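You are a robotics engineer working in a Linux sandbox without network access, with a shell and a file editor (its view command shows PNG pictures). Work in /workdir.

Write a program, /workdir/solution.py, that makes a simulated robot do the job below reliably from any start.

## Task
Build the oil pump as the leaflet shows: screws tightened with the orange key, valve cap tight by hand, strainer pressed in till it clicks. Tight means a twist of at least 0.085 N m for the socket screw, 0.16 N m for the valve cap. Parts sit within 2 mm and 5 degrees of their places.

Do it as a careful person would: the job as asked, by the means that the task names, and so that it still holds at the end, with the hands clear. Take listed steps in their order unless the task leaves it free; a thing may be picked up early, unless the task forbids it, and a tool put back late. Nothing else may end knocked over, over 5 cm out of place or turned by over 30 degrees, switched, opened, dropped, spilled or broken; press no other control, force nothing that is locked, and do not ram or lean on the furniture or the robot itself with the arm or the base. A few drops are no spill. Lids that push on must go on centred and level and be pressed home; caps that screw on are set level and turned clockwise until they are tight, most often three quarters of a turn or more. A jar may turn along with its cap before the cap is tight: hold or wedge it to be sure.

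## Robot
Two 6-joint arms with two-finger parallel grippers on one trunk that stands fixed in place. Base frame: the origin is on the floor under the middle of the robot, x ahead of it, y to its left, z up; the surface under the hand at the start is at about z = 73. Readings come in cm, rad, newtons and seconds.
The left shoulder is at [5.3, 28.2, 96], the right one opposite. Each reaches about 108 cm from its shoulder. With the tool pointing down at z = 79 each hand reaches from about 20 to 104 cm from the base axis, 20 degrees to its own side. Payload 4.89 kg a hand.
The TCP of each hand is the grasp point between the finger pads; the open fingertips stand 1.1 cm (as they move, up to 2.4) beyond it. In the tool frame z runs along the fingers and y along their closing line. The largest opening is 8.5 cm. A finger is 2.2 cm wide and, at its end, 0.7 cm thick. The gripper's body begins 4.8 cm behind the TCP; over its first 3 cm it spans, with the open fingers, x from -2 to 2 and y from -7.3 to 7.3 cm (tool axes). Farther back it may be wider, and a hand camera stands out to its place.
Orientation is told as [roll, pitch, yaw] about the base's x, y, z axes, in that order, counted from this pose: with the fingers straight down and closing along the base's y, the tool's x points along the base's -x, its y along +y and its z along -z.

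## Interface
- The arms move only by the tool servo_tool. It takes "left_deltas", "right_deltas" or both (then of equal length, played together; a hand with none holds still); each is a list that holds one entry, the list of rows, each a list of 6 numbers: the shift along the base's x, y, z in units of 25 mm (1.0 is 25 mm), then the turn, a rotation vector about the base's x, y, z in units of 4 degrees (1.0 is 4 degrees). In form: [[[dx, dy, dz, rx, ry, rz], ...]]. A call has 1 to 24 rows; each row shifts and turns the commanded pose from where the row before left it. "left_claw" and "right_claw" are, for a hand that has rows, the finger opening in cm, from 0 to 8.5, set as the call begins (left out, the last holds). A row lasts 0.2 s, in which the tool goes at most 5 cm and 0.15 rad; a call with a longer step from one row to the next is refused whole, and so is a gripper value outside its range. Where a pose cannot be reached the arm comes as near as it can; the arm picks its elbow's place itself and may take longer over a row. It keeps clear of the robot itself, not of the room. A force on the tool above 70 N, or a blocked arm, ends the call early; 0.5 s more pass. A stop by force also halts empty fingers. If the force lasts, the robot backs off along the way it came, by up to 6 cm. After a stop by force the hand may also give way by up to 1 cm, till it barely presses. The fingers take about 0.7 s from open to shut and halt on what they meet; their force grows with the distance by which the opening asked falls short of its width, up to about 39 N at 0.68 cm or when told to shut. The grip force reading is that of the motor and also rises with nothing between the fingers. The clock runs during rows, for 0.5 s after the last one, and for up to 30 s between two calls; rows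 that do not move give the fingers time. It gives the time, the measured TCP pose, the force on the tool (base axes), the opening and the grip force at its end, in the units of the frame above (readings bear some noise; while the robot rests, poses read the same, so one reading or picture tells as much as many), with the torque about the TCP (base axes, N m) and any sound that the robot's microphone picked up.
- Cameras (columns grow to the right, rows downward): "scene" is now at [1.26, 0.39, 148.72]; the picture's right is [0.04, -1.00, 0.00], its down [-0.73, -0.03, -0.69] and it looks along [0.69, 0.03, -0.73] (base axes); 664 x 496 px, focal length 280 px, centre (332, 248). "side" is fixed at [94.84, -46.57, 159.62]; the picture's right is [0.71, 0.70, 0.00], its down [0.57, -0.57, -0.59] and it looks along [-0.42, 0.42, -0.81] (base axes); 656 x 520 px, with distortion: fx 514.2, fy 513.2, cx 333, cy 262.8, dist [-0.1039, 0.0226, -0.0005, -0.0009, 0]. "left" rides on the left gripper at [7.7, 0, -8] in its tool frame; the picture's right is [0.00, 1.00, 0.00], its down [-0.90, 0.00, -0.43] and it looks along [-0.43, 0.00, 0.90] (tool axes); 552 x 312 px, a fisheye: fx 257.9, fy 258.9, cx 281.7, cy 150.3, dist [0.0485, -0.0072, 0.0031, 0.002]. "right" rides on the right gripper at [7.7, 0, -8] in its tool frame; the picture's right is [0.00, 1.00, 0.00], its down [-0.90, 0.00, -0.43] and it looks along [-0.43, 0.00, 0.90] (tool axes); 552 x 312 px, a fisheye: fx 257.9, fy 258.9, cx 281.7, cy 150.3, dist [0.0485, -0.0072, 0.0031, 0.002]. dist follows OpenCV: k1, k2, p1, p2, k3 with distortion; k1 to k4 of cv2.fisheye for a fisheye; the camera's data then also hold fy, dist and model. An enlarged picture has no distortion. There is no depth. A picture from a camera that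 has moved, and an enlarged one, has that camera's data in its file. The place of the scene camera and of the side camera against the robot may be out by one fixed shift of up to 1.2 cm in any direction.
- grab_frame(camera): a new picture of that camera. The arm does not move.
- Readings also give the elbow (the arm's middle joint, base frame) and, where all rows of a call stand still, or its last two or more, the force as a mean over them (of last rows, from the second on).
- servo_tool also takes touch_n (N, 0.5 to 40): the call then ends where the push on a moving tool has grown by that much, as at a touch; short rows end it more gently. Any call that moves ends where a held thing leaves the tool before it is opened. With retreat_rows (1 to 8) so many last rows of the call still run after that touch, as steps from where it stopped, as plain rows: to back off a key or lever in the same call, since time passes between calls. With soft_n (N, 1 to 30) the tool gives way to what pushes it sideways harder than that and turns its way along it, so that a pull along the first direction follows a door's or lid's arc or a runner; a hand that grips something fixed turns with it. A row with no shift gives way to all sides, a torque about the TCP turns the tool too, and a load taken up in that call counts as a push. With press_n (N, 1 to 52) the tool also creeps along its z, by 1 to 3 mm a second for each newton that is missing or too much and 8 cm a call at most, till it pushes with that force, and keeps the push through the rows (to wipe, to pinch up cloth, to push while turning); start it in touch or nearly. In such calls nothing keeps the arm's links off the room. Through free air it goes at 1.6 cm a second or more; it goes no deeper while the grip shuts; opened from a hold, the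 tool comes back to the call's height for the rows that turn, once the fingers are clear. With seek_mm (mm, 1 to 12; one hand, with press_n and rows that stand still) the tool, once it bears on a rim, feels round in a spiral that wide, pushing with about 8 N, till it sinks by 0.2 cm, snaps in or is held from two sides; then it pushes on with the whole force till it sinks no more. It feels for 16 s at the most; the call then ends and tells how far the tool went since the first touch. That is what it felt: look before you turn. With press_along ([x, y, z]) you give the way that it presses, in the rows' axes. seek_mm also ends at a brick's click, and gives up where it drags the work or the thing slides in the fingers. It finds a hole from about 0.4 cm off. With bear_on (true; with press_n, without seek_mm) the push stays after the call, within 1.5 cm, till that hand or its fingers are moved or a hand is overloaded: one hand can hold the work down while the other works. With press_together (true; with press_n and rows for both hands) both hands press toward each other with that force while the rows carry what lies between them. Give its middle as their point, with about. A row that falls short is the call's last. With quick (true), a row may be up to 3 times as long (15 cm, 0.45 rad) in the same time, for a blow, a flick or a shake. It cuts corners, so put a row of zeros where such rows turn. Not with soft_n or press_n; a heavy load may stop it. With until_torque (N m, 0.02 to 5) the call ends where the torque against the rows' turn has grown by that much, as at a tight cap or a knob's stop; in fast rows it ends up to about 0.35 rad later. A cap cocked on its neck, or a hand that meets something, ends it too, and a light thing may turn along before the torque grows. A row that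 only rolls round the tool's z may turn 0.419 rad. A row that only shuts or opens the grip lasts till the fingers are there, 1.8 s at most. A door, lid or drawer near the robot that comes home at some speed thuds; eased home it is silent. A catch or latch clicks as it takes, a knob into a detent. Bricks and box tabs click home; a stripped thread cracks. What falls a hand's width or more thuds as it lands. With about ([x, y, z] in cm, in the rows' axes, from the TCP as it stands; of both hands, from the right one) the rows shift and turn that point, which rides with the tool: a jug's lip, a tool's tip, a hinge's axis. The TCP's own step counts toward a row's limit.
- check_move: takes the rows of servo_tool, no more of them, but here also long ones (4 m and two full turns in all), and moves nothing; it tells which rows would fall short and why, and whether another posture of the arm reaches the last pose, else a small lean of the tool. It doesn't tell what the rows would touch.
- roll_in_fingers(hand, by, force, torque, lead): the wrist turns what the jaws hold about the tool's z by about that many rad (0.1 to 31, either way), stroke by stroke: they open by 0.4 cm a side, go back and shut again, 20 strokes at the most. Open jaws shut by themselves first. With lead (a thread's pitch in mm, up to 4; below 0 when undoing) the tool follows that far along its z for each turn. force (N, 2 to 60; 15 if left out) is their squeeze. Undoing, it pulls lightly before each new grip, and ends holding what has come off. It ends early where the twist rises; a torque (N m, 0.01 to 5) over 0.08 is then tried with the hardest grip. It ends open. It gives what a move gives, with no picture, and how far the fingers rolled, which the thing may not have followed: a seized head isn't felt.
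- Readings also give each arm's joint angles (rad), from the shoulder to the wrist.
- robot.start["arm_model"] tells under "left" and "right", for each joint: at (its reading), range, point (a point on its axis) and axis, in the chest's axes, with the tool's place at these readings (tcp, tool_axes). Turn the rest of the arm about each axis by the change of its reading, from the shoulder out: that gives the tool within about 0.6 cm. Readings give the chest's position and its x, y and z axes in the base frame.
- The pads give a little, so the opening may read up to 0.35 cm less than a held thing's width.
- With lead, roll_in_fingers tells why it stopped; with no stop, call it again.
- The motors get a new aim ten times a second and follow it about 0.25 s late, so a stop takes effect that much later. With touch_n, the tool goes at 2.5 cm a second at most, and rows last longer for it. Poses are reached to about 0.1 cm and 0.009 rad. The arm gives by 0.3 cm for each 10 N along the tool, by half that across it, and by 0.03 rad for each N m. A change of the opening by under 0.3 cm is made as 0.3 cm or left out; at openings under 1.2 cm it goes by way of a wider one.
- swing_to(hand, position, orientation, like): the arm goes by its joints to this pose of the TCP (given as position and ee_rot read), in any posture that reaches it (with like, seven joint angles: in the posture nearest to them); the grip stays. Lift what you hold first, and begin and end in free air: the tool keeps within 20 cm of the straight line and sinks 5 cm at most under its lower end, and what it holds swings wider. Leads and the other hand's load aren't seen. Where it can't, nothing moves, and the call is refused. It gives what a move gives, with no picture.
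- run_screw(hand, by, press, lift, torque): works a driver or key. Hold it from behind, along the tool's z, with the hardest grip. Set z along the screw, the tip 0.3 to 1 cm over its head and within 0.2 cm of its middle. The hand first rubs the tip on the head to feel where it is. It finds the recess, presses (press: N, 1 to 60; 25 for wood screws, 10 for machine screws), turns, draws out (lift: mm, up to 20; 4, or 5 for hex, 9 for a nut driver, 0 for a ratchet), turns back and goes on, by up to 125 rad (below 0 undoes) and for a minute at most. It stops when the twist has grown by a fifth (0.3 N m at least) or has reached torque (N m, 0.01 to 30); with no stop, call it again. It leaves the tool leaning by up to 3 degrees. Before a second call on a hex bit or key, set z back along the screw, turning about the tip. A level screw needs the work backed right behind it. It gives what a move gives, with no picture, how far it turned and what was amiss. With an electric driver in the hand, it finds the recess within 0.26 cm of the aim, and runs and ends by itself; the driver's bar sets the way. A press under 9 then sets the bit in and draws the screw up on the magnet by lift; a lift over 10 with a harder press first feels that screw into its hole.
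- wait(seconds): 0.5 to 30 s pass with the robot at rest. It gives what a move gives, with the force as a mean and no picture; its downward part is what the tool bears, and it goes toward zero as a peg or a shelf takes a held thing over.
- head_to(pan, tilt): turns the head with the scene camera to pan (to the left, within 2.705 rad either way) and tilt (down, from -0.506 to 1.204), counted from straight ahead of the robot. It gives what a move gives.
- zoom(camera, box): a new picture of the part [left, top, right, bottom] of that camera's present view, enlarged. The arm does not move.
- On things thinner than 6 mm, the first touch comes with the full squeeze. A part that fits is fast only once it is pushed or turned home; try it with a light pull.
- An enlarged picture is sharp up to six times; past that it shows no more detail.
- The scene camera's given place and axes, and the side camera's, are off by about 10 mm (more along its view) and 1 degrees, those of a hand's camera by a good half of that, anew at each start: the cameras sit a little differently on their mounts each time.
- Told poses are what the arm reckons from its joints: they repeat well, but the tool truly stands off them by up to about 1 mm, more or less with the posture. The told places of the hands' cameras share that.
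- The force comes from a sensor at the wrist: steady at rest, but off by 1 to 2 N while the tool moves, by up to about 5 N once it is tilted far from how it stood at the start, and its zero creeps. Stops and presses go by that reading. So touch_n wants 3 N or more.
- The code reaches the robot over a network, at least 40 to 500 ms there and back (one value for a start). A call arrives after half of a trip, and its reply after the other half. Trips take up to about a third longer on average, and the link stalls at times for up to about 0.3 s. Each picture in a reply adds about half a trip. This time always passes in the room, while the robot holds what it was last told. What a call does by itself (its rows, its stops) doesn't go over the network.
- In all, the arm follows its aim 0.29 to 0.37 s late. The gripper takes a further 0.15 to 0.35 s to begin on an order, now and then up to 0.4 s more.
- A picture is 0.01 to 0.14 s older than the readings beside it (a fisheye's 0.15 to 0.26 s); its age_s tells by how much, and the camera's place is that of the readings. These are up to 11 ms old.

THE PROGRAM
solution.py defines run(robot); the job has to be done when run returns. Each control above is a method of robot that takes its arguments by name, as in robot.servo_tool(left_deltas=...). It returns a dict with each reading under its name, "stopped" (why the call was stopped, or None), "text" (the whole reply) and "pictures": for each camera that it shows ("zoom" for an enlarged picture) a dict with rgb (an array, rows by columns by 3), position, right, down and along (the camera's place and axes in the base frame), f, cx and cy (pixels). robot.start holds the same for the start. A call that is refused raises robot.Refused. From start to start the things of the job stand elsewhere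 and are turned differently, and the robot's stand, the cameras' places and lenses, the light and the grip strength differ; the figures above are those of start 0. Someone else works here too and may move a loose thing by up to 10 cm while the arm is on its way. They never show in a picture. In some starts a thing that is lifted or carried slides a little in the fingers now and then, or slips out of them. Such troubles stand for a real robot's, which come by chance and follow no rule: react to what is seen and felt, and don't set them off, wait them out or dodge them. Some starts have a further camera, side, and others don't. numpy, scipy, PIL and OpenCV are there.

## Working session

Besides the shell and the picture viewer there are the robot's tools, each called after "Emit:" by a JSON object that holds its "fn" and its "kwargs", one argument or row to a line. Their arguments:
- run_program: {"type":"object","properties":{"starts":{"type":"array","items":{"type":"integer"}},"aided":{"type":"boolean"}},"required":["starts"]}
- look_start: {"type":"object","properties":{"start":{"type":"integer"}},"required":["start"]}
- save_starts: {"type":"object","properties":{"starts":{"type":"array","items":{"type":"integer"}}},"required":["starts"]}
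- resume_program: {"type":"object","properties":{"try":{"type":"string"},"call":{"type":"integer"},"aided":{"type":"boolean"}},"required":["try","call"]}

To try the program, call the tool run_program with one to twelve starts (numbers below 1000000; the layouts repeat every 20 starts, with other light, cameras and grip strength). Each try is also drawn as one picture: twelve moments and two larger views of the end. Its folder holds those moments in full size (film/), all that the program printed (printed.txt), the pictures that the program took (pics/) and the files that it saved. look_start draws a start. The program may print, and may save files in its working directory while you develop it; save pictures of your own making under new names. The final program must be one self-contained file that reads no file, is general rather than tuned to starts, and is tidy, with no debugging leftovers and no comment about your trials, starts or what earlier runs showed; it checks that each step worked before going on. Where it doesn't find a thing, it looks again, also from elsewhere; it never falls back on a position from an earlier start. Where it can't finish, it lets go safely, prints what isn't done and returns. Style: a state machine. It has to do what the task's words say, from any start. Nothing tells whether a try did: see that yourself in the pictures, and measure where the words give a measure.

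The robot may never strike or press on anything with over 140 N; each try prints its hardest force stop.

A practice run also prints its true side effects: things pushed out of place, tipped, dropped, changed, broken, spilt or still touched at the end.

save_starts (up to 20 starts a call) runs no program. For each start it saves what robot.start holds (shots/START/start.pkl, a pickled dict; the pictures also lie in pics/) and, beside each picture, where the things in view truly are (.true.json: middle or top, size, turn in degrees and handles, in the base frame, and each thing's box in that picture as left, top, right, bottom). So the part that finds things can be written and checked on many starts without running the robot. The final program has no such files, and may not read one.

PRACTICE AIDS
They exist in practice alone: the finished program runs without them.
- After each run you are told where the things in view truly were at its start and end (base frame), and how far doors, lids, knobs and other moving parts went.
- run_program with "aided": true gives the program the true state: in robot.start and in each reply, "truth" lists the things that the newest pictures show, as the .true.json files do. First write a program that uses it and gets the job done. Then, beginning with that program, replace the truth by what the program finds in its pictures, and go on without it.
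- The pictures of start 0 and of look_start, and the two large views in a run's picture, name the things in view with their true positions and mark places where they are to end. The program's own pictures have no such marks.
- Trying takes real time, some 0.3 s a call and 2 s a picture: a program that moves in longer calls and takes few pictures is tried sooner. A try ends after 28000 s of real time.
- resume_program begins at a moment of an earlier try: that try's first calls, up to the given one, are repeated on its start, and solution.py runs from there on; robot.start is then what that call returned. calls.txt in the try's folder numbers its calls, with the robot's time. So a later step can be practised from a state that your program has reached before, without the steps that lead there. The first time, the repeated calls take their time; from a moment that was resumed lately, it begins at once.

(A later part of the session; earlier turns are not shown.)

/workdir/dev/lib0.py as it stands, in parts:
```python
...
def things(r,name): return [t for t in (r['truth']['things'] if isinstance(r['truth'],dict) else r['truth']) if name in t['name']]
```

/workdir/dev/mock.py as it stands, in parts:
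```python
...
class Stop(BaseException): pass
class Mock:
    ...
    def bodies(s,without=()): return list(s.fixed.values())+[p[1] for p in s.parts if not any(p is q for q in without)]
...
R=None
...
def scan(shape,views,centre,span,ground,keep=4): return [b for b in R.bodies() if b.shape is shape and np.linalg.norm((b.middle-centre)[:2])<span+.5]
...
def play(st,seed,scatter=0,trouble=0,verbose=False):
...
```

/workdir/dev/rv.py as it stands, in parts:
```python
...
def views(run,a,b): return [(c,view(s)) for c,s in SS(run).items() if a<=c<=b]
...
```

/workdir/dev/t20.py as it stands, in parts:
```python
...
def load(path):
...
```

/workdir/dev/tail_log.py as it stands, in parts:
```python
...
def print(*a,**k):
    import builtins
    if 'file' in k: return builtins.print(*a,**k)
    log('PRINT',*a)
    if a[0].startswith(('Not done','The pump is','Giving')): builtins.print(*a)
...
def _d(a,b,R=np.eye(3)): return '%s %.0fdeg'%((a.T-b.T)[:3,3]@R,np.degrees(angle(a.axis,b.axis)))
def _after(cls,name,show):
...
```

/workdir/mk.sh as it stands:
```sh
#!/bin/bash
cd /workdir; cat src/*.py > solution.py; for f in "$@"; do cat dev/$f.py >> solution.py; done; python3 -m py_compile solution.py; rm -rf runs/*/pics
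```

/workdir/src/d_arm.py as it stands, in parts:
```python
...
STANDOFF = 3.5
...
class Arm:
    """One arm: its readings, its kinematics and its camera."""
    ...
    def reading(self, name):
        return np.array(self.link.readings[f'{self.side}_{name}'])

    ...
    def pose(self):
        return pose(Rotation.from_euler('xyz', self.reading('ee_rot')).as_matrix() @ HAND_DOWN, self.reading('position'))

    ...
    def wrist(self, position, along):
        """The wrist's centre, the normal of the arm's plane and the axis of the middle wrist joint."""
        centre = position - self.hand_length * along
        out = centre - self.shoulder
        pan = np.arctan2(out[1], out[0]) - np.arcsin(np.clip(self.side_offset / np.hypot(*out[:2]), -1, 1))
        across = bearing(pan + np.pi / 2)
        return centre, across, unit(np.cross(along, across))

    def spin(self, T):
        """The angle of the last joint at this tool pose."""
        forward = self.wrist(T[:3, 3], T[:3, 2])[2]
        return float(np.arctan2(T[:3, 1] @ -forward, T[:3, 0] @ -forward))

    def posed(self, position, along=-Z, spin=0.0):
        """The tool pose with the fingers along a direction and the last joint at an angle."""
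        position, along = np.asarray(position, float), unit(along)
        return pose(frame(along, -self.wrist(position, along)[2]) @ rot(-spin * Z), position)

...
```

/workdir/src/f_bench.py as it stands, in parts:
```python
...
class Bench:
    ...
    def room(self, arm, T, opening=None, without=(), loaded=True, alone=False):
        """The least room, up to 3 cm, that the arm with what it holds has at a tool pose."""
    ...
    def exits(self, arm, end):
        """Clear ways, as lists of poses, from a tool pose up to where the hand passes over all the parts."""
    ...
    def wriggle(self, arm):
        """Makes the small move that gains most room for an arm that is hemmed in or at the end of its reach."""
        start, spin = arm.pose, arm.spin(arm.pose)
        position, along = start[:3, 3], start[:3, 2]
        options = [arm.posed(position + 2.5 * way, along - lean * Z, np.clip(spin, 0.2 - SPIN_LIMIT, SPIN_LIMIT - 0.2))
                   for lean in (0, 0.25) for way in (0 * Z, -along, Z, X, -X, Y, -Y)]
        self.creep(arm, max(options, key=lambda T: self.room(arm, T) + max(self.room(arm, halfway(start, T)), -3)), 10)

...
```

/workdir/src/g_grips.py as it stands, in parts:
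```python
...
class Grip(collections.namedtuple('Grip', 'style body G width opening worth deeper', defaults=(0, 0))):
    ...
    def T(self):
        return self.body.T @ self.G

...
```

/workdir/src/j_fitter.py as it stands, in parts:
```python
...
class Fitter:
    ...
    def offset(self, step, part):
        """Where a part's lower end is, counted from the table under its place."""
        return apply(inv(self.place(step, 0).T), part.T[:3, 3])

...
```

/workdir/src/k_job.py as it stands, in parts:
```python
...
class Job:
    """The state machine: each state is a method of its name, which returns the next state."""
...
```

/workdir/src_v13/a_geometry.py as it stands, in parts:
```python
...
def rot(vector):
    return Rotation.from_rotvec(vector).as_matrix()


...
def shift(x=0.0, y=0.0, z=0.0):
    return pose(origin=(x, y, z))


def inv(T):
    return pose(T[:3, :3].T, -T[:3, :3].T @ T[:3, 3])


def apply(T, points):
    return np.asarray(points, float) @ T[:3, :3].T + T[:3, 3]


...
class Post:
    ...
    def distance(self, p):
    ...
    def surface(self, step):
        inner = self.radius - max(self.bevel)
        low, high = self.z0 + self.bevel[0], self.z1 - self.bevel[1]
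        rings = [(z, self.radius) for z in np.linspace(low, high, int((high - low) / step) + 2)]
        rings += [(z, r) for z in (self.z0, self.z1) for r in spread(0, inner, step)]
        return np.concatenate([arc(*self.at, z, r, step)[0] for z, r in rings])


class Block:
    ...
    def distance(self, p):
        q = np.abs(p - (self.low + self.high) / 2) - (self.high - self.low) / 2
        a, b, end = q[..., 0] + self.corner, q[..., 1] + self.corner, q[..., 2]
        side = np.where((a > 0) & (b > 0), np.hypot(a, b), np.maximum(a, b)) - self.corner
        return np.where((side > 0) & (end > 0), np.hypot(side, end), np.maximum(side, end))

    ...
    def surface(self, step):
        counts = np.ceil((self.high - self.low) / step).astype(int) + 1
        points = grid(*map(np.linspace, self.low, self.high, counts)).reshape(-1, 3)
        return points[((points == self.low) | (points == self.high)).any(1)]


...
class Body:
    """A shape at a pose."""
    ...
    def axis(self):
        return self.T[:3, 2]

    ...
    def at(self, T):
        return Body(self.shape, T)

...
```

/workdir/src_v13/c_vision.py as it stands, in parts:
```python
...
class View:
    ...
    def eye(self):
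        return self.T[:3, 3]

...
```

```bash
cd /workdir; cat dev/mock.py; echo ------; cat dev/tail_log.py; echo -----; cat dev/mt.py dev/L.sh
```

```text
# kinematic stand-in for the robot with oracle vision: checks the logic and the planning
import glob,pickle,sys,time,traceback
for _f in sorted(glob.glob('/workdir/src/*.py')): exec(compile(open(_f).read(),_f,'exec'))
np.set_printoptions(precision=2,suppress=True,linewidth=170)
LYING={'long gear':(68,122,90),'short gear':(55,125,90),'plunger':(96,84),'spring':(90,),'cap':(90,),'strainer':(67,),'pin':(90,),'screw':(79,)}
class Stop(BaseException): pass
class Mock:
    class Refused(Exception): pass
    def __init__(s,st,seed,scatter=0,trouble=0,verbose=False):
        s.rng=np.random.default_rng(seed); s.start=pickle.load(open(f'/workdir/shots/{st}/start.pkl','rb')); W=pickle.load(open(f'/workdir/dev/world{st}.pkl','rb'))
        s.fixed={n:Body(sh,W[n]) for n,sh in(('pump',PUMP),('gear board',GEAR_BOARD),('cover board',COVER_BOARD),('post',KEY_POST),('leaflet',LEAFLET))}
        s.fixed['table']=Body(Shape([Block(*zip(*W['table']))]),pose()); s.fixed['wall']=Body(Shape([Block((-50,150),(W['wall'],150),(0,250))]),pose())
        s.fixed['back wall']=Body(Shape([Block((W['table'][1][0],200),(-150,150),(0,250))]),pose())
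        s.parts=[[KINDS[k],Body(KINDS[k].shape,T)] for k,T in W['parts']]
        key=[p for p in s.parts if p[0].name=='key'][0][1]; s.fixed['post']=Body(KEY_POST,pose(W['post'][:3,:3],(*key.T[:2,3],73)))
        s.T={a:pose(Rotation.from_euler('xyz',s.start[a+'_ee_rot']).as_matrix()@HAND_DOWN,s.start[a+'_position']) for a in('left','right')}
        s.mount={a:inv(s.T[a])@pose(frame(s.start['pictures'][a]['along'],s.start['pictures'][a]['right']),s.start['pictures'][a]['position']) for a in s.T}
        s.open=dict.fromkeys(s.T,8.53); s.held={}; s.clock=0; s.calls=0; s.pics=0; s.turn=collections.Counter(); s.trouble=trouble; s.notes=[]; s.verbose=verbose; s.tag=''; s.done=set()
        for p in s.parts:
            if p[0].name!='key' and s.rng.random()<scatter: s.drop(p,p[1].middle,10,p[0].name=='screw' or s.rng.random()<.5)
    def note(s,t):
        s.notes.append(f'{s.tag}: {t}')
        if s.verbose: print('   !',t)
    def drop(s,p,near,far,lying=True):
        k,b=p
        for i in range(3000):
            tilt=np.radians(s.rng.choice(LYING[k.name])) if lying and k.name in LYING else np.pi/2 if k.name=='key' else 0
            x=Body(k.shape,pose(rot(s.rng.uniform(0,6.3)*Z)@rot(tilt*X))); c=near+np.append(s.rng.uniform(-1,1,2)*(far+i/100),0)
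            x=x.at(moved(x.T,c-x.middle)); x=x.at(moved(x.T,(s.rng.choice([73,73.9])+.01-x.bottom)*Z))
            pts=apply(x.T,k.shape.surface(.2)); low=pts[pts[:,2]<x.bottom+.12]
            if min(o.distance(pts).min() for o in s.bodies([p]))>-.001 and np.min([o.distance(low) for o in s.fixed.values()],0).max()<.16 and x.middle[0]<s.fixed['leaflet'].T[0,3]-2: p[1]=x; return
    def bodies(s,without=()): return list(s.fixed.values())+[p[1] for p in s.parts if not any(p is q for q in without)]
    def reply(s,stopped=None,text='',**more):
        s.calls+=1
        if s.calls>4000: raise Stop('too many calls')
        r=dict(stopped=stopped,text=text,clock=s.clock,pictures={},**more)
        for a,T in s.T.items(): r.update({a+'_position':T[:3,3].tolist(),a+'_ee_rot':Rotation.from_matrix(T[:3,:3]@HAND_DOWN).as_euler('xyz').tolist(),a+'_width':s.open[a]})
        return r
    def seat(s,p):
        for step in STEPS:
            if step.kind is p[0]:
                o=apply(inv(s.fixed[step.base].T@shift(*step.at)),max(p[0].twins(p[1]),key=lambda x:x.axis[2]).T[:3,3])
                if np.hypot(*o[:2])<.2 and abs(p[1].axis[2])>.99: return step,o[2]
        return None,0
    def claw(s,a,w):
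        if a in s.held:
            if w>s.open[a]+.1:
                p=s.held.pop(a)[0]; s.open[a]=w
                if not any(p is q[0] for q in s.held.values()):
                    step,z=s.seat(p)
                    if step and z<step.mouth: p[1]=p[1].at(moved(p[1].T,(min(z,step.rest)-z)*Z))
                    elif min(o.distance(apply(p[1].T,p[0].shape.surface(.2))).min() for o in s.bodies([p]))>.3: s.note('dropped '+p[0].name); s.drop(p,p[1].middle,5)
            return
        if w<s.open[a]:
            best=None
            for p in s.parts:
                q=apply(inv(s.T[a])@p[1].T,p[0].shape.surface(.1)); tip=fingertip(p[0].top[0])
                q=q[(np.abs(q[:,0])<1.1)&(q[:,2]<tip)&(q[:,2]>tip-3.7)&(np.abs(q[:,1])<s.open[a]/2+.05)]
                if len(q) and np.ptp(q[:,1])>w: best=p,np.ptp(q[:,1]),(q[:,1].max()+q[:,1].min())/2
            if best:
                p,s.open[a],off=best
                if not any(p is q[0] for q in s.held.values()): p[1]=p[1].at(moved(p[1].T,-off*s.T[a][:3,1]))
                s.held[a]=p,inv(s.T[a])@p[1].T; return
        s.open[a]=w
    def put(s,a,T):
        s.T[a]=T
        if a in s.held: p,G=s.held[a]; p[1]=p[1].at(T@G)
    def hit(s,a):
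        T=s.T[a]; own=[s.held[a][0]] if a in s.held else []
        pts,rad=hand_balls(round(s.open[a],1)); pts=apply(T,pts)
        for name,o in [*s.fixed.items(),*((p[0].name,p[1]) for p in s.parts if not any(p is q for q in own))]:
            if o.distance(T[:3,3])<26 and (o.distance(pts)-rad*.3).min()<-.06: return 'hand',name
        if own:
            p=own[0]; step,z=s.seat(p)
            if step: return ('load','seat') if z<(step.rest if step.way is not Way.DRIVE else 0)-.02 and step.title not in s.done else None
            pts=apply(p[1].T,p[0].shape.surface(.3))
            for name,o in [*s.fixed.items(),*((q[0].name,q[1]) for q in s.parts if q is not p)]:
                if p[0].name=='key' and name=='screw' and np.linalg.norm((o.T-p[1].T)[:2,3])<.6: continue
                if o.distance(T[:3,3])<15 and o.distance(pts).min()<-.12: return 'load',name
    def servo_tool(s,**k):
        s.clock+=.9; rows={a:k[a+'_deltas'][0] for a in s.T if a+'_deltas' in k}; n=len(next(iter(rows.values())))
        assert 1<=n<=24 and all(len(r)==n for r in rows.values())
        for a in rows:
            for r in rows[a]:
                if np.linalg.norm(r[:3])*2.5>5 or np.radians(np.linalg.norm(r[3:])*4)>.15: raise s.Refused(f'row too long {r}')
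            if a+'_claw' in k: s.claw(a,k[a+'_claw']); s.clock+=.8
        for i in range(n):
            for a in rows:
                r=np.array(rows[a][i]); old=s.T[a]; s.clock+=max(.2,np.linalg.norm(r[:3]) if 'touch_n' in k else 0)/len(rows)
                if not r.any(): continue
                s.put(a,pose(rot(np.radians(4*r[3:]))@old[:3,:3],old[:3,3]+2.5*r[:3])); h=s.hit(a)
                if h and 'press_n' not in k:
                    if h[1]!='seat' and not(s.tag.endswith('LAY_DOWN') and h[1]=='table'): s.note(f'{a} {h} {"touch" if "touch_n" in k else "CRASH"}')
                    s.put(a,old); return s.reply('force')
                if s.trouble and a in s.held and 'touch_n' not in k and s.rng.random()<.002*s.trouble and len(s.held)==1:
                    p=s.held.pop(a)[0]; s.note('(slip) '+p[0].name); s.open[a]=0.03; s.drop(p,p[1].middle,5); return s.reply('the held thing left')
        if s.trouble and s.tag.endswith('PICK') and 'touch_n' not in k and not s.held and s.rng.random()<.03*s.trouble:
            p=min(s.parts,key=lambda p:np.linalg.norm(p[1].middle-s.T[a][:3,3]))
            if p[0].name!='key' and not s.seat(p)[0] and np.linalg.norm(p[1].middle-s.T[a][:3,3])>3: s.note('(moved) '+p[0].name); s.drop(p,p[1].middle,7,abs(p[1].axis[2])<.9)
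        if 'press_n' in k and a in s.held:
            step,z=s.seat(s.held[a][0])
            if step and step.way is Way.CLICK and k['press_n']>=19 and step.title not in s.done:
                s.done.add(step.title); s.put(a,moved(s.T[a],(step.home-z)*Z)); return s.reply(text='heard: snap\n')
        return s.reply()
    def wait(s,seconds): s.clock+=seconds; return s.reply()
    def run_screw(s,hand,**k):
        s.clock+=60; step,z=s.seat(s.held[hand][0]); assert step and step.way is Way.DRIVE and 6.6<z<7.6,(step,z)
        s.turn[step.title]+=1; s.put(hand,moved(s.T[hand],(5.65-z)*Z)@pose(rot(s.rng.normal(0,.012,3)*(1,1,0))))
        tight=s.turn[step.title]>2
        if tight: s.done.add(step.title)
        return s.reply('the twist has grown' if tight else None,turned=11.)
    def roll_in_fingers(s,hand,**k):
        s.clock+=50; s.turn['cap']+=1; p=s.held[hand][0] if hand in s.held else s.cap; s.cap=p; s.held.pop(hand,None); s.open[hand]=3.8
        d=-.275*Z; p[1]=p[1].at(moved(p[1].T,d)); s.T[hand]=moved(s.T[hand],d)
        return s.reply('the twist at the wrist rose' if s.turn['cap']>1 else None,**{'fingers rolled':12.})
    def pic(s,a,name,box=None):
        s.clock+=.5; s.pics+=1; C=s.T[a]@s.mount[a]; r=s.reply()
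        r['pictures']={name:dict(rgb=np.zeros((552,552,3),np.uint8),position=C[:3,3],right=C[:3,0],along=C[:3,2],f=300,cx=276,cy=276)}; return r
    def zoom(s,camera,box):
        assert 0<=box[0]<box[2]<=552 and 0<=box[1]<box[3]<=312,box
        return s.pic(camera,'zoom')
    def grab_frame(s,camera): return s.pic(camera,camera)
R=None
def truth_of(body):
    c=[b for b in R.bodies() if b.shape is body.shape]; return min(c,key=lambda b:np.linalg.norm(b.middle-body.middle))
def fit(body,views,slack,blockers=(),give=(1,1,1,.5,.5,.5),axes=None,about=None):
    assert views and all(isinstance(v,View) for v in views); [b.T for b in blockers]
    t=truth_of(body); k=[k for k in KINDS.values() if k.shape is body.shape]
    if k: t=min(k[0].twins(t),key=lambda x:turn_between(x.T,body.T) if not x.shape.round else angle(x.axis,body.axis))
    if body.shape is KEY_POST: t=t.at(pose(body.T[:3,:3],t.T[:3,3]))
    if body.shape.round: t=t.at(pose(frame(t.axis,body.T[:3,0]),t.T[:3,3]))
    if np.linalg.norm(t.middle-body.middle)>2*slack+.2 or turn_between(t.T,body.T)>(.4 if give[3]>1e-3 else .03 if k else .4): return body,.05
    return t.at(moved(t.T,R.rng.normal(0,.015,3))),.7
def colour_match(body,views,blockers=()): return .6*(np.linalg.norm(truth_of(body).middle-body.middle)<.15)
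def scan(shape,views,centre,span,ground,keep=4): return [b for b in R.bodies() if b.shape is shape and np.linalg.norm((b.middle-centre)[:2])<span+.5]
def blobs(views,stuff,radius,table,known,count):
    eye=np.mean([v.eye for v in views],0)+(8,0,0)
    return [p[1].middle for p in R.parts if p[0].blob[0]==stuff and np.abs(p[1].middle-eye)[:2].max()<26]
def calibrate(pump,views,slack,blockers=()): return R.fixed['pump'],np.eye(4),.8
def mat_colour(*a): return np.ones(3)
Bench.spot_pump=lambda s,v:R.fixed['pump'].at(R.fixed['pump'].T)
def _chart(s,v): s.things.update({n:b for n,b in R.fixed.items() if n!='pump'})
Bench.chart=_chart; Bench.refine_board=lambda *a:None
Finder.clutter=lambda s,b,v:np.zeros((0,3))
_cal=Bench.calibrate
def _c(s,arm): _cal(s,arm); arm.mount_error=np.eye(4); return np.eye(4)
Bench.calibrate=_c
def wrap(name):
    f=getattr(Job,name)
    def g(s):
        R.tag=f'{s.step.title if s.step else ""} {name.upper()}'; t=time.process_time(); c=R.clock
        try: return f(s)
        except Setback as e: R.note(f'setback {e}'); raise
        except Exception: R.note('BUG '+traceback.format_exc()[-700:]); raise Stop('bug')
        finally:
            R.states[name]+=1; R.cpu[name]+=time.process_time()-t
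            if R.verbose: print(R.tag,s.arm.side,'%.0fs cpu %.1f'%(R.clock-c,time.process_time()-t),flush=True)
    setattr(Job,name,g)
for _s in State:
    if _s is not State.DONE: wrap(_s.name.lower())
def play(st,seed,scatter=0,trouble=0,verbose=False):
    global R,print
    R=Mock(st,seed,scatter,trouble,verbose); R.states=collections.Counter(); R.cpu=collections.Counter(); t=time.time()
    import io
    try:
        with contextlib.redirect_stdout(sys.stdout if verbose else io.StringIO()): job=Job(R); R.job=job; job.run()
    except Stop as e: R.note(f'STOP {e}')
    bad=[p[0].name for p in R.parts if not R.seat(p)[0]]
    print(f'== {st} {seed}','OK' if not bad and not job.todo and not job.undone else f'FAIL {bad}',f'{R.clock:.0f}s {R.calls} calls {R.pics} pics cpu {time.time()-t:.0f}',{k:R.states[k] for k in('hand_over','lay_down','measure','find')},flush=True)
    for n,c in list(collections.Counter(R.notes).items())[:12]: print('    ',n,f'x{c}' if c>1 else '')
if __name__=='__main__':
    sc,tr=float(sys.argv[1]),float(sys.argv[2])
    for a in sys.argv[3:]:
        st,_,seed=a.rstrip('v').partition(':'); play(int(st),int(seed or 0),sc,tr,a.endswith('v'))
------


# ---- development only
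import resource as _rs, pickle as _pk, time as _time, sys as _sys, traceback as _tb
np.set_printoptions(precision=2,suppress=True,linewidth=170)
_SHOTS=open('shots.pkl','wb'); _T0=_time.time(); _LIMIT=[6000]; _TAG=['']; _LOG=open('log.txt','w'); _N=[0]; _LINK=[None]; _RESUME=[None]; _UNTIL=[None]
def log(*a):
    print('[%d %.0f]'%(_N[0],_LINK[0].readings['clock'] if _LINK[0] else 0),*[('%.2f'%x if isinstance(x,float) else x) for x in a],file=_LOG,flush=True)
def print(*a,**k):
    import builtins
    if 'file' in k: return builtins.print(*a,**k)
    log('PRINT',*a)
    if a[0].startswith(('Not done','The pump is','Giving')): builtins.print(*a)
_pic=Arm.picture
def _picture(self,reply,name):
    p=reply['pictures'][name]
    d={k:v for k,v in p.items() if k!='rgb'}
    d.update(png=cv2.imencode('.jpg',p['rgb'][...,::-1],[cv2.IMWRITE_JPEG_QUALITY,97,cv2.IMWRITE_JPEG_SAMPLING_FACTOR,cv2.IMWRITE_JPEG_SAMPLING_FACTOR_444])[1],tag=_TAG[0],side=self.side,pose=self.pose,opening=self.opening,call=_N[0],white=self.white,
             truth=reply.get('truth'),mount_error=self.mount_error.copy(),clock=self.link.readings['clock'],load=self.load and self.load.T,
             readings={k:v for k,v in self.link.readings.items() if k.startswith(('left_','right_'))})
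    _pk.dump(d,_SHOTS); _SHOTS.flush()
    return _pic(self,reply,name)
Arm.picture=_picture
class _Guard(BaseException): pass
_call=Link.call
_CALLS=open('replies.txt','w')
def _c(self,control,**a):
    _LINK[0]=self
    if _time.time()-_T0>_LIMIT[0] or _rs.getrusage(0).ru_maxrss>420000: raise _Guard('guard')
    r=_call(self,control,**a); _N[0]+=1
    print('---',_N[0],_TAG[0],control,{k:(len(v[0]) if 'deltas' in k else v) for k,v in a.items()},'\n',r['text'],file=_CALLS,flush=True)
    ex=[l for l in r['text'].split('\n') if l.startswith(('heard','turned','fingers rolled','stopped'))or 'amiss' in l]
    if ex or control in('run_screw','roll_in_fingers') or 'press_n' in a:
        s=a.get('hand') or ('left' if 'left_deltas' in a else 'right')
        log('  <',control[:5],s[0],{k:v for k,v in a.items() if k in('touch_n','press_n','seek_mm')} or '',r[s+'_position'],r[s+'_wrist_force'],' / '.join(x.split(';')[0][:90] for x in ex).replace('the force on the tool changed by as much as was asked','touch'))
    return r
Link.call=_c
_SHAPES={k:v for k,v in list(globals().items()) if isinstance(v,Shape)}
def _pack(b):
    n=[k for k,v in _SHAPES.items() if v is b.shape]
    return (n[0] if n else (b.shape.low,b.shape.high)),b.T
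def _unpack(x): return Body(_SHAPES[x[0]] if isinstance(x[0],str) else Shape([Block(*zip(*x[0]))]),x[1])
def _state(j):
    b=j.bench
    return dict(things={k:_pack(v) for k,v in b.things.items()},fitted={k:_pack(v) for k,v in b.fitted.items()},loose={k:v.name for k,v in j.finder.loose.items()},
       arms=[(a.mount_error,a.white,a.load and _pack(a.load),a.load_width,a.told_mount) for a in b.arms],n=_N[0],readings={k:v for k,v in b.link.readings.items() if k not in('pictures','text')},
       todo=[s.title for s in j.todo],arm=j.arm.side,style=j.style.name,post_seen=j.post_seen,tag=_TAG[0])
_SNAPS=open('snaps.pkl','wb')
class _Wrap:
    def __init__(s,r,st): s._r=r; s.start={**r.start,**st}
    def __getattr__(s,n): return getattr(s._r,n)
def _restore(robot,run,call,fake=False):
    f=open(f'/workdir/runs/{run}/snaps.pkl','rb'); start=_pk.load(f); d=None
    with contextlib.suppress(EOFError):
        while d is None or d['n']<call: d=_pk.load(f)
    j=Job(_Wrap(robot,{**(d['readings'] if fake else {}),**start})); b=j.bench; _N[0]=d['n']; _LINK[0]=b.link
    b.things={k:_unpack(v) for k,v in d['things'].items()}; b.fitted={k:_unpack(v) for k,v in d['fitted'].items()}; j.finder.loose={k:KINDS[v] for k,v in d['loose'].items()}; j.finder.serial=itertools.count(100)
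    for a,x in zip(b.arms,d['arms']): a.mount_error,a.white,a.load,a.load_width,a.told_mount=x; a.load=a.load and _unpack(a.load)
    S={s.title:s for s in STEPS}; j.todo=collections.deque(S[t] for t in d['todo']); j.step=j.todo[0] if j.todo else None; j.arm=getattr(b,d['arm']); j.style=Style[d['style']]; j.post_seen=d['post_seen']
    return j,start,d['tag']
def _wrap_state(name):
    f=getattr(Job,name)
    def g(s):
        _TAG[0]=f'{s.step.title if s.step else ""} {name.upper()}'
        if name!='begin_step': log('##',_TAG[0],s.arm.side[0] if s.arm.load else '','cpu %.0f'%_time.process_time())
        elif s.todo and s.todo[0].title==_UNTIL[0]: raise _Guard('until')
        _pk.dump(_state(s),_SNAPS); _SNAPS.flush()
        try: return f(s)
        except Setback: raise
        except Exception: log('BUG',_tb.format_exc()[-900:]); raise
    setattr(Job,name,g)
for _s in State:
    if _s is not State.DONE: _wrap_state(_s.name.lower())
def _b(x): return 'None' if x is None else '%s ax%s'%(x.middle,x.axis)
def _d(a,b,R=np.eye(3)): return '%s %.0fdeg'%((a.T-b.T)[:3,3]@R,np.degrees(angle(a.axis,b.axis)))
def _after(cls,name,show):
    f=getattr(cls,name)
    def g(s,*a,**k):
        pre=show[0](s,*a) if isinstance(show,tuple) else None
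        r=f(s,*a,**k)
        try: log('  '+name,*(show[1](s,r,pre,*a) if isinstance(show,tuple) else show(s,r,*a)))
        except Exception as e: log('  '+name,'log error',repr(e))
        return r
    setattr(cls,name,g)
_after(Bench,'calibrate',lambda s,r,arm:(arm.side,r[:3,3],np.degrees(rotvec(r[:3,:3])),s.things['pump'].T[:3,3],np.degrees(heading(s.things['pump'].T))))
_after(Finder,'take_stock',lambda s,r,v,names:['%s%s'%(n,s.bench.things[n].middle.round(1)) for n,k in s.loose.items() if k.name in names])
_after(Finder,'spot',lambda s,r,k,*a:(k.name,['%.2f'%e for e,_ in r[:6]]))
_after(Finder,'examine',lambda s,r,n:(n,r and r.evidence,_b(s.bench.things[n]),r and len(r.clutter)))
_after(Job,'choose_grip',lambda s,r:(r[0].side,r[1].style.name,'w',r[1].width,'open',r[1].opening,'lean %.0f'%np.degrees(angle(r[1].T[:3,2],-Z)),'worth',float(r[1].worth)))
_after(Hands,'close_on',lambda s,r,arm,g:(arm.side,arm.load_width,'T',arm.load.T[:3,3],arm.load.axis))
_after(Hands,'sight_load',lambda s,r,h,*a:(r[0],r[1] and _d(r[1],h.held,h.pose[:3,:3])))
_after(Hands,'measure',lambda s,r,h:(h.load.T[:3,3],h.load.axis))
_after(Hands,'lay_down',lambda s,r,arm:(_b(r),))
_after(Fitter,'look_at_base',(lambda s,arm,st,*a:s.bench.things[st.base],lambda s,r,pre,arm,st,*a:(r,(s.bench.things[st.base].T-pre.T)[:2,3])))
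_after(Fitter,'look_at_load',(lambda s,arm,st:arm.load,lambda s,r,pre,arm,st:(float(r),_d(arm.load,pre))))
_after(Fitter,'lower',lambda s,r,arm,st:(s.offset(st,arm.held)-(0,0,st.rest),))
_after(Fitter,'inspect',lambda s,r,st,v:(len(v),r[0],r[1] and s.offset(st,r[1])-(0,0,st.home)))
def run(robot):
    try:
        if _RESUME[0]:
            job,start,tag=_restore(robot,*_RESUME[0][:2]); _pk.dump(start,_SNAPS)
            first=_RESUME[0][2] if len(_RESUME[0])>2 else tag.split()[-1]
            job.calibrate=lambda:(delattr(job,'calibrate'),State[first])[1]
        else:
            _pk.dump({k:robot.start[k] for k in('arm_model','pictures')},_SNAPS); job=Job(robot)
        job.run()
    except _Guard as e: log('GUARD',e); print('Not done: guard at',_TAG[0])
    log('peak MB',_rs.getrusage(0).ru_maxrss//1024,'cpu',_time.process_time(),'wall',_time.time()-_T0)
-----
import mock,os
os.makedirs('/tmp/mt',exist_ok=True); os.chdir('/tmp/mt')
exec(open('/workdir/dev/tail_log.py').read().replace("'\\n',r['text']","'\\n'").replace("r[s+'_wrist_force']","0"),mock.__dict__)
mock.R=mock.Mock(2,0); mock.R.states=mock.collections.Counter(); mock.R.cpu=mock.collections.Counter(); mock.run(mock.R)
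L () 
{ 
    awk -v a=$2 -v b=$3 '{n=substr($1,2)+0} n>=a&&n<=b' runs/013_start$1/log.txt | sed -E 's/stopped in row [0-9]+ \((left|right) hand\): //; s/ +/ /g' | cut -c1-170
}
```

```bash
cd /workdir/dev; cat > p3.py <<'EOF'
import re
s=open('mock.py').read()
s=s.replace("""def truth_of(body):
    c=[b for b in R.bodies() if b.shape is body.shape]; return min(c,key=lambda b:np.linalg.norm(b.middle-body.middle))""",
"""def truth_of(body,views):
    h=getattr(views[0],'holder',None); F=inv(R.T[h]) if h else np.eye(4)
    c=[b.at(F@b.T) for b in R.bodies() if b.shape is body.shape]; return min(c,key=lambda b:np.linalg.norm(b.middle-body.middle))
_lv=Arm.load_view
def _load_view(s,holder):
    v=_lv(s,holder); v.holder=holder.side; return v
Arm.load_view=_load_view
def bore_down(cap,views): return cap""")
s=s.replace("t=truth_of(body);","t=truth_of(body,views);").replace("truth_of(body).middle","truth_of(body,views).middle")
s=s.replace("def scan(shape,views,centre,span,ground,keep=4)","def scan(shape,views,centre,span,ground,odd=False,keep=4)")
s=s.replace("'cap':(90,),'strainer':(67,),'pin':(90,),'screw':(79,)}","'cap':(90,180),'strainer':(67,180),'pin':(90,),'screw':(79,79,180),'cover':(0,180),'key':(90,90,-1)}")
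s=s.replace("""            x=Body(k.shape,pose(rot(s.rng.uniform(0,6.3)*Z)@rot(tilt*X)));""",
"""            if k.name=='key' and tilt==0: tilt=np.pi/2
            x=Body(k.shape,pose(rot(s.rng.uniform(0,6.3)*Z)@(rot(tilt*X) if tilt>=0 else rot(np.radians(69)*Y))));""")
open('mock.py','w').write(s)
s=open('tail_log.py').read()
s=s.replace("_after(Hands,'sight_load',lambda s,r,h,*a:(r[0],r[1] and _d(r[1],h.held,h.pose[:3,:3])))","_after(Hands,'sight_load',lambda s,r,h,*a:['%.2f %s'%(e,b and _d(b,h.load)) for e,b in r])")
s=s.replace("_after(Fitter,'inspect'","_after(Fitter,'sinks',lambda s,r,arm,st:(bool(r),s.offset(st,arm.held)-(0,0,st.rest)))\n_after(Bench,'wriggle',lambda s,r,arm:(arm.side,))\n_after(Fitter,'inspect'")
s=s.replace("_after(Fitter,'lower',lambda s,r,arm,st:(s.offset(st,arm.held)-(0,0,st.rest),))\n","")
open('tail_log.py','w').write(s)
EOF
python3 p3.py; cd ..; grep -n "functools" src/*.py; ./mk.sh; cd dev; export OMP_NUM_THREADS=1 OPENBLAS_NUM_THREADS=1; (timeout 500 python3 mock.py 0 0 0 1 2 3 > o1.txt 2>&1 &  timeout 500 python3 mock.py 0 0 4 6 13 17 > o2.txt 2>&1; wait); cut -c1-220 o1.txt o2.txt
```

```text
src/a_geometry.py:11:import functools
src/d_arm.py:32:@functools.lru_cache(None)
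src/d_arm.py:42:@functools.lru_cache(None)
== 0 0 OK 1594s 588 calls 223 pics cpu 29 {'hand_over': 4, 'lay_down': 0, 'measure': 1, 'find': 13}
     screw 1 PICK: right ('hand', 'table') touch x2
     screw 2 PICK: right ('hand', 'cover board') touch x2
     screw 3 PICK: right ('hand', 'cover board') touch x2
== 1 0 OK 1729s 644 calls 236 pics cpu 38 {'hand_over': 6, 'lay_down': 1, 'measure': 1, 'find': 14}
     screw 1 PICK: right ('hand', 'cover board') touch x2
     screw 2 PICK: right ('hand', 'table') touch x2
     screw 3 PICK: right ('hand', 'cover board') touch 
     screw 3 PICK: right ('hand', 'table') touch x2
== 2 0 OK 1586s 592 calls 223 pics cpu 29 {'hand_over': 3, 'lay_down': 1, 'measure': 1, 'find': 14}
     screw 1 PICK: right ('hand', 'cover board') touch x2
     screw 2 PICK: right ('hand', 'cover board') touch 
     screw 2 PICK: right ('hand', 'table') touch x2
     screw 3 PICK: right ('hand', 'table') touch x2
== 3 0 OK 1597s 594 calls 223 pics cpu 28 {'hand_over': 3, 'lay_down': 1, 'measure': 1, 'find': 14}
     screw 1 PICK: right ('hand', 'cover board') touch x2
     screw 2 PICK: right ('hand', 'cover board') touch x2
     screw 3 PICK: right ('hand', 'table') touch x2
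== 4 0 OK 1714s 638 calls 233 pics cpu 35 {'hand_over': 5, 'lay_down': 1, 'measure': 1, 'find': 14}
     screw 1 PICK: right ('hand', 'cover board') touch x2
     screw 2 PICK: right ('hand', 'cover board') touch 
     screw 2 PICK: right ('hand', 'table') touch x2
     screw 3 PICK: right ('hand', 'cover board') touch x2
     plunger PICK: left ('hand', 'table') touch 
     spring PICK: left ('hand', 'table') touch x2
== 6 0 OK 1640s 612 calls 229 pics cpu 32 {'hand_over': 4, 'lay_down': 1, 'measure': 1, 'find': 14}
     screw 1 PICK: right ('hand', 'cover board') touch x2
     screw 2 PICK: right ('hand', 'cover board') touch x2
     screw 2 PICK: right ('hand', 'table') touch x2
     screw 3 PICK: right ('hand', 'cover board') touch x2
     strainer PICK: left ('hand', 'gear board') touch x2
== 13 0 OK 1642s 611 calls 230 pics cpu 32 {'hand_over': 5, 'lay_down': 0, 'measure': 1, 'find': 13}
     screw 1 PICK: right ('hand', 'cover board') touch x2
     screw 2 PICK: right ('hand', 'cover board') touch x2
     screw 3 PICK: right ('hand', 'cover board') touch x2
== 17 0 OK 1749s 663 calls 244 pics cpu 34 {'hand_over': 7, 'lay_down': 1, 'measure': 1, 'find': 14}
     pin 1 PICK: right ('hand', 'table') touch x2
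     screw 1 PICK: right ('hand', 'table') touch x2
     screw 2 PICK: right ('hand', 'cover board') touch x2
     screw 3 PICK: right ('hand', 'cover board') touch x2
```

```bash
cd /workdir/dev; export OMP_NUM_THREADS=1 OPENBLAS_NUM_THREADS=1; sed -i "s/if h\[1\]!='seat' and not(s.tag.endswith('LAY_DOWN') and h\[1\]=='table'):/if h[1]!='seat' and not(s.tag.endswith('LAY_DOWN') and h[1]=='table') and k.get('touch_n')!=3:/" mock.py; (timeout 560 python3 mock.py 0.5 3 0:1 1:2 2:3 3:4 7:5 > o1.txt 2>&1 &  timeout 560 python3 mock.py 0.5 3 4:6 6:7 13:8 17:9 12:10 > o2.txt 2>&1; wait); cut -c1-220 o1.txt o2.txt | grep -v "(slip)\|(moved)\|held thing left"
```

```text
== 0 1 FAIL ['plunger', 'spring', 'cap', 'strainer', 'cover', 'pin', 'screw', 'screw', 'screw'] 566s 375 calls 160 pics cpu 40 {'hand_over': 2, 'lay_down': 1, 'measure': 0, 'find': 22}
     short gear PICK: left ('load', 'strainer') touch x4
     short gear PICK: setback the part does not come free x2
     short gear RECOVER: left ('load', 'strainer') touch x4
     pin 2 PICK: setback there is no room to grip the part x15
== 1 2 OK 2155s 905 calls 357 pics cpu 53 {'hand_over': 10, 'lay_down': 0, 'measure': 2, 'find': 20}
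     screw 3 PICK: setback the part is no longer where it was x2
     strainer PICK: setback the part is no longer where it was 
== 2 3 OK 1935s 790 calls 305 pics cpu 44 {'hand_over': 7, 'lay_down': 1, 'measure': 3, 'find': 18}
     screw 1 PICK: setback the part is no longer where it was 
     spring PICK: setback the part is no longer where it was 
== 3 4 OK 2481s 1123 calls 446 pics cpu 65 {'hand_over': 10, 'lay_down': 3, 'measure': 7, 'find': 27}
     pin 1 PICK: setback the part is no longer where it was 
     screw 1 PICK: setback the part is no longer where it was 
     screw 3 PICK: setback the part is no longer where it was 
     key back in its post OFFER: setback the left arm finds no clear way x2
== 7 5 FAIL ['plunger', 'spring', 'cap', 'strainer'] 2868s 1521 calls 625 pics cpu 87 {'hand_over': 9, 'lay_down': 4, 'measure': 7, 'find': 53}
     long gear PICK: setback the part is no longer where it was x2
     short gear PICK: setback the part is no longer where it was 
     pin 2 PICK: setback the part is no longer where it was 
     cover PICK: setback the left arm finds no clear way x14
     screw 3 PICK: setback the part is no longer where it was 
== 4 6 OK 1817s 717 calls 277 pics cpu 38 {'hand_over': 7, 'lay_down': 0, 'measure': 1, 'find': 16}
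     pin 2 PICK: setback the part is no longer where it was 
     spring PICK: setback the part is no longer where it was 
== 6 7 OK 1873s 753 calls 288 pics cpu 39 {'hand_over': 10, 'lay_down': 1, 'measure': 1, 'find': 18}
     pin 2 PICK: setback the part is no longer where it was 
     cover PICK: setback the part is no longer where it was 
     valve cap HAND_OVER: setback the hands cannot meet x3
== 13 8 OK 1949s 857 calls 374 pics cpu 44 {'hand_over': 6, 'lay_down': 3, 'measure': 1, 'find': 17}
     cover PICK: setback the part is no longer where it was 
== 17 9 OK 1973s 806 calls 309 pics cpu 42 {'hand_over': 9, 'lay_down': 1, 'measure': 3, 'find': 18}
     pin 2 PICK: setback the part is no longer where it was 
== 12 10 OK 2176s 924 calls 339 pics cpu 54 {'hand_over': 12, 'lay_down': 6, 'measure': 1, 'find': 26}
     pin 1 PICK: setback there is no room to grip the part 
     pin 2 PICK: setback there is no room to grip the part x2
     cover HAND_OVER: setback the hands cannot meet x3
     valve cap PICK: setback the part is no longer where it was x2
```

```bash
cd /workdir/dev; cat t44.py; cat rv.py | head -60
```

```text
from rv import *
j=at('013_start19',413); b=j.bench
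for a in b.arms:
    print(a.side,a.pose[:3,3],a.pose[:3,2],a.opening,bool(a.load),'spin',a.spin(a.pose),'room',b.room(a,a.pose),b.room(a,a.pose,alone=True))
    for back in (0,2,5,10,16): print('  back',back,b.room(a,a.pose@shift(z=-back)),b.room(a,a.pose@shift(z=-back),alone=True),a.links(a.pose@shift(z=-back)) is not None)
    print('  exits',len(list(b.exits(a,a.pose))))
    home=a.posed((40,30*a.sign-4,102)); print('  home',b.room(a,home),b.route(a,a.pose,home) is not None)
# helpers to look at a logged run
from core import *
import os
_cwd=os.getcwd(); os.makedirs('/tmp/mt',exist_ok=True); os.chdir('/tmp/mt'); _src=open('/workdir/dev/tail_log.py').read()
exec(_src[_src.index('_SHAPES='):_src.index('_SNAPS=')]+_src[_src.index('class _Wrap'):_src.index('def _wrap_state')]); _N=[0]; _LINK=[0]; os.chdir(_cwd)
import pickle as _pk
class Rb:
    start={}
    class Refused(Exception): pass
def at(run,call):
    """job as it was at the last state begun at or before call"""
    f=open(f'/workdir/runs/{run}/snaps.pkl','rb'); pickle.load(f); n=0
    with contextlib.suppress(EOFError):
        while True:
            d=pickle.load(f)
            if d['n']>call: break
            n=d['n']
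    return _restore(Rb(),run,n,True)[0]
@functools.lru_cache(2)
def SS(run): return {s['call']:s for s in shots(run)}
def views(run,a,b): return [(c,view(s)) for c,s in SS(run).items() if a<=c<=b]
def setpose(job,run,c): job.bench.link.readings.update(SS(run)[c]['readings'])
def label(im,t): cv2.putText(im,t,(2,12),0,.42,(0,255,255)); return im
def plain(v,n=300): return cv2.resize(gam(v.rgb[...,::-1]),(n,int(n*v.rgb.shape[0]/v.rgb.shape[1])),interpolation=cv2.INTER_AREA)
```

```bash
cd /workdir/dev; export OMP_NUM_THREADS=1 OPENBLAS_NUM_THREADS=1; python3 t44.py; cat > t50.py <<'EOF'
import mock,sys
from mock import *
st,seed=map(int,sys.argv[1:3]); key=sys.argv[3]; 
_a=Job.after; cnt=[0]
def after(s,t):
    if key in str(t):
        cnt[0]+=1
        R=mock.R
        if cnt[0]==int(sys.argv[4]):
            b=s.bench; out=sys.stderr
            print(s.step.title,t,file=out)
            for a in b.arms: print(a.side,a.pose[:3,3],a.pose[:3,2],a.opening,'room',b.room(a,a.pose),a.load and (a.load.T[:3,3],a.load.axis),file=out)
            if s.sighting:
                p=b.things[s.sighting.name]; print('part',p.middle,p.axis,p.bottom,file=out)
                for n,o in b.things.items():
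                    d=o.distance(apply(p.T,p.shape.surface(.2))).min()
                    if d<3 and o is not p: print('  near',n,'%.2f'%d,apply(inv(o.T),p.middle),p.axis@o.T[:3,:3],file=out)
            if s.tried: T=s.tried[-1]; print('tried',T[:3,3],T[:3,2],T[:3,1],s.arm.spin(T),len(list(b.exits(s.arm,T@shift(z=-STANDOFF)))),b.room(s.arm,T@shift(z=-STANDOFF)),file=out)
            import traceback; traceback.print_exception(t,file=out,limit=-3)
            raise Stop('x')
    return _a(s,t)
Job.after=after
play(st,seed,.5,3)
EOF
(python3 t50.py 0 1 "no room" 2 2>&1 | grep -v "^     " | cut -c1-200 > o1.txt & python3 t50.py 7 5 "no clear way" 3 2>&1 | grep -v "^     "| cut -c1-200 >o2.txt; wait); cat o1.txt o2.txt
```

```text
left [40.15 -0.68 85.95] [-0.08  -0.918 -0.388] 0.97 True spin 1.5150143588925464 room 3.0 3.0
  back 0 3.0 3.0 True
  back 2 3.0 3.0 True
  back 5 3.0 3.0 True
  back 10 3.0 3.0 True
  back 16 3.0 3.0 True
  exits 26
  home 3.0 True
right [37.84 -9.88 86.56] [ 0.289  0.888 -0.358] 1.88 False spin 1.358358664471357 room -inf -inf
  back 0 -inf -inf False
  back 2 -inf -inf False
  back 5 -inf -inf False
  back 10 -inf -inf False
  back 16 -inf -inf False
  exits 0
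  home 3.0 False
pin 2 there is no room to grip the part
left [ 40.  26. 102.] [ 0.  0. -1.] 4.79926731466527 room 3.0 None
right [ 69.75 -26.29  83.12] [ 0.3   0.   -0.96] 8.5 room 3.0 None
part [ 74.61 -20.99  74.29] [-0.03  1.    0.  ] 73.9
  near cover board 0.03 [-5.98  3.71  1.31] [-1.   -0.04 -0.  ]
  near table 0.90 [ 74.61 -20.99  74.29] [-0.03  1.    0.  ]
  near cover 2 0.40 [ 2.99  1.02 -0.98] [-0.57 -0.8   0.18]
Traceback (most recent call last):
  File "/workdir/dev/mock.py", line 159, in g
    try: return f(s)
  File "/workdir/src/k_job.py", line 149, in pick
    self.arm, grip = self.choose_grip()
  File "/workdir/src/k_job.py", line 145, in choose_grip
    raise Setback('there is no room to grip the part')
mock.Setback: there is no room to grip the part
== 0 1 FAIL ['plunger', 'spring', 'cap', 'strainer', 'cover', 'pin', 'screw', 'screw', 'screw'] 436s 283 calls 121 pics cpu 16 {'hand_over': 2, 'lay_down': 1, 'measure': 0, 'find': 9}
cover the left arm finds no clear way
left [ 40.  26. 102.] [-0.  0. -1.] 6.8 room 3.0 None
right [ 40. -34. 102.] [-0.  0. -1.] 8.5 room 3.0 None
part [ 36.32 -31.21  73.65] [-0. -0.  1.] 73.0
  near table 0.00 [ 36.32 -31.21  73.65] [-0. -0.  1.]
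tried [ 36.32 -31.21  75.1 ] [ 0.  0. -1.] [-0.24  0.97 -0.  ] 1.2544235732313023 0 -3.1227797210574266
Traceback (most recent call last):
  File "/workdir/src/k_job.py", line 151, in pick
    self.hands.take(self.arm, grip, views, self.finder.blockers(grip.body.middle, [name]), wary=len(self.tried) < 4)
    ~~~~~~~~~~~~~~~^^^^^^^^^^^^^^^^^^^^^^^^^^^^^^^^^^^^^^^^^^^^^^^^^^^^^^^^^^^^^^^^^^^^^^^^^^^^^^^^^^^^^^^^^^^^^^^^^
  File "/workdir/src/i_hands.py", line 30, in take
    bench.travel(arm, grip.T @ shift(z=-STANDOFF), grip.opening)
    ~~~~~~~~~~~~^^^^^^^^^^^^^^^^^^^^^^^^^^^^^^^^^^^^^^^^^^^^^^^^
  File "/workdir/src/f_bench.py", line 153, in travel
    raise NoWay(f'the {arm.side} arm finds no clear way')
mock.NoWay: the left arm finds no clear way
== 7 5 FAIL ['plunger', 'spring', 'cap', 'strainer', 'cover', 'screw', 'screw', 'screw'] 528s 357 calls 162 pics cpu 19 {'hand_over': 1, 'lay_down': 1, 'measure': 0, 'find': 12}
```

```bash
cd /workdir/dev; export OMP_NUM_THREADS=1 OPENBLAS_NUM_THREADS=1; (python3 t50.py 6 7 "cannot meet" 1 2>&1 | grep -v "^   " | cut -c1-200 > o1.txt & python3 t50.py 12 10 "cannot meet" 1 2>&1 | grep -v "^   "| cut -c1-200 >o2.txt; wait); cat o1.txt o2.txt; cat >> t44.py <<'EOF'
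def creep(arm,T,t): print('wriggle to',T[:3,3]-arm.pose[:3,3],T[:3,2],b.room(arm,T),len(list(b.exits(arm,T))))
b.creep=creep; b.wriggle(b.right)
EOF
python3 t44.py | tail -1
```

```text
valve cap the hands cannot meet
left [67.94 20.76 81.15] [ 0.7  -0.12 -0.71] 2.9992886673855788 room 2.23601301312886 (array([ 0.36, -0.  ,  1.63]), array([ 0.71, -0.  ,  0.71]))
right [ 40. -34. 102.] [ 0.  0. -1.] 2.4554782268727497 room 3.0 None
tried [69.23 20.52 77.9 ] [ 0.7  -0.12 -0.71] [ 0.17  0.99 -0.  ] -0.04451465244868738 27 1.4679690724245575
Traceback (most recent call last):
  File "/workdir/src/k_job.py", line 170, in hand_over
  File "/workdir/src/i_hands.py", line 165, in hand_over
  File "/workdir/src/i_hands.py", line 151, in meeting_pose
mock.Setback: the hands cannot meet
== 6 7 FAIL ['cap', 'strainer'] 1619s 665 calls 263 pics cpu 36 {'hand_over': 7, 'lay_down': 0, 'measure': 1, 'find': 16}
cover the hands cannot meet
left [78.47  6.93 80.33] [-0.3  -0.64 -0.71] 5.599999999999991 room 3.0 (array([ 1.37, -0.  ,  3.04]), array([-0.71,  0.  ,  0.71]))
right [ 40. -34. 102.] [ 0. -0. -1.] 2.1868853070192147 room 3.0 None
tried [77.67  5.1  75.48] [-0.3  -0.64 -0.71] [-0.91  0.42  0.  ] 1.117924911135005 18 2.474873734152922
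Traceback (most recent call last):
  File "/workdir/src/k_job.py", line 170, in hand_over
  File "/workdir/src/i_hands.py", line 165, in hand_over
  File "/workdir/src/i_hands.py", line 151, in meeting_pose
mock.Setback: the hands cannot meet
== 12 10 FAIL ['plunger', 'spring', 'cap', 'strainer', 'cover', 'screw', 'screw', 'screw'] 529s 313 calls 121 pics cpu 22 {'hand_over': 4, 'lay_down': 1, 'measure': 0, 'find': 10}
wriggle to [0. 0. 0.] [ 0.289  0.888 -0.358] -inf 0
```

```bash
cd /workdir/dev; export OMP_NUM_THREADS=1 OPENBLAS_NUM_THREADS=1; cat >> t44.py <<'EOF'
def why(a,T):
    centre, across, forward = a.wrist(T[:3, 3], T[:3, 2]); inner = centre - a.wrist_length * forward; outer = inner - a.side_offset * across
    span = outer - a.shoulder; ahead = np.cross(across, Z)
    print('far',np.linalg.norm(span),'span',span@ahead,'fwd',forward@ahead,'trunk',np.hypot(*centre[:2]),'acr',T[:3,2]@across,'spin',a.spin(T),centre)
a=b.right; why(a,a.pose); print(a.reading('joint angles'),a.wrist_length,a.hand_length,a.side_offset)
for w in (X,Y,Z): why(a,a.posed(a.pose[:3,3]+2.5*w,a.pose[:3,2]-.25*Z,1.3))
print(b.middle)
EOF
python3 t44.py | tail -6
```

```text
far 15.582231495430237 span 14.651722803756728 fwd 0.8886313213647096 trunk 44.00235715284969 acr 0.9151656986727709 spin 1.358358664471357 [ 30.829 -31.397  95.242]
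[-0.115  0.75   0.     2.768  3.997  0.415 -1.356] 9.911996183485952 24.238168 13.400102999999996
far 18.73584900522443 span 18.734345585784453 fwd 0.9137518963094758 trunk 44.84816330398691 acr 0.8019902587142096 spin 1.2999999999999994 [ 34.048 -29.19   99.79 ]
far 18.08764959877476 span 18.048482006333103 fwd 0.8646628268167306 trunk 41.32390417297563 acr 0.7755798826219967 spin 1.2999999999999996 [ 31.548 -26.69   99.79 ]
far 16.357162416473454 span 16.1966455354583 fwd 0.9147920086564634 trunk 42.980992991332236 acr 0.802495668914985 spin 1.2999999999999996 [ 31.548 -29.19  102.29 ]
[60.536 -5.58  72.978]
```

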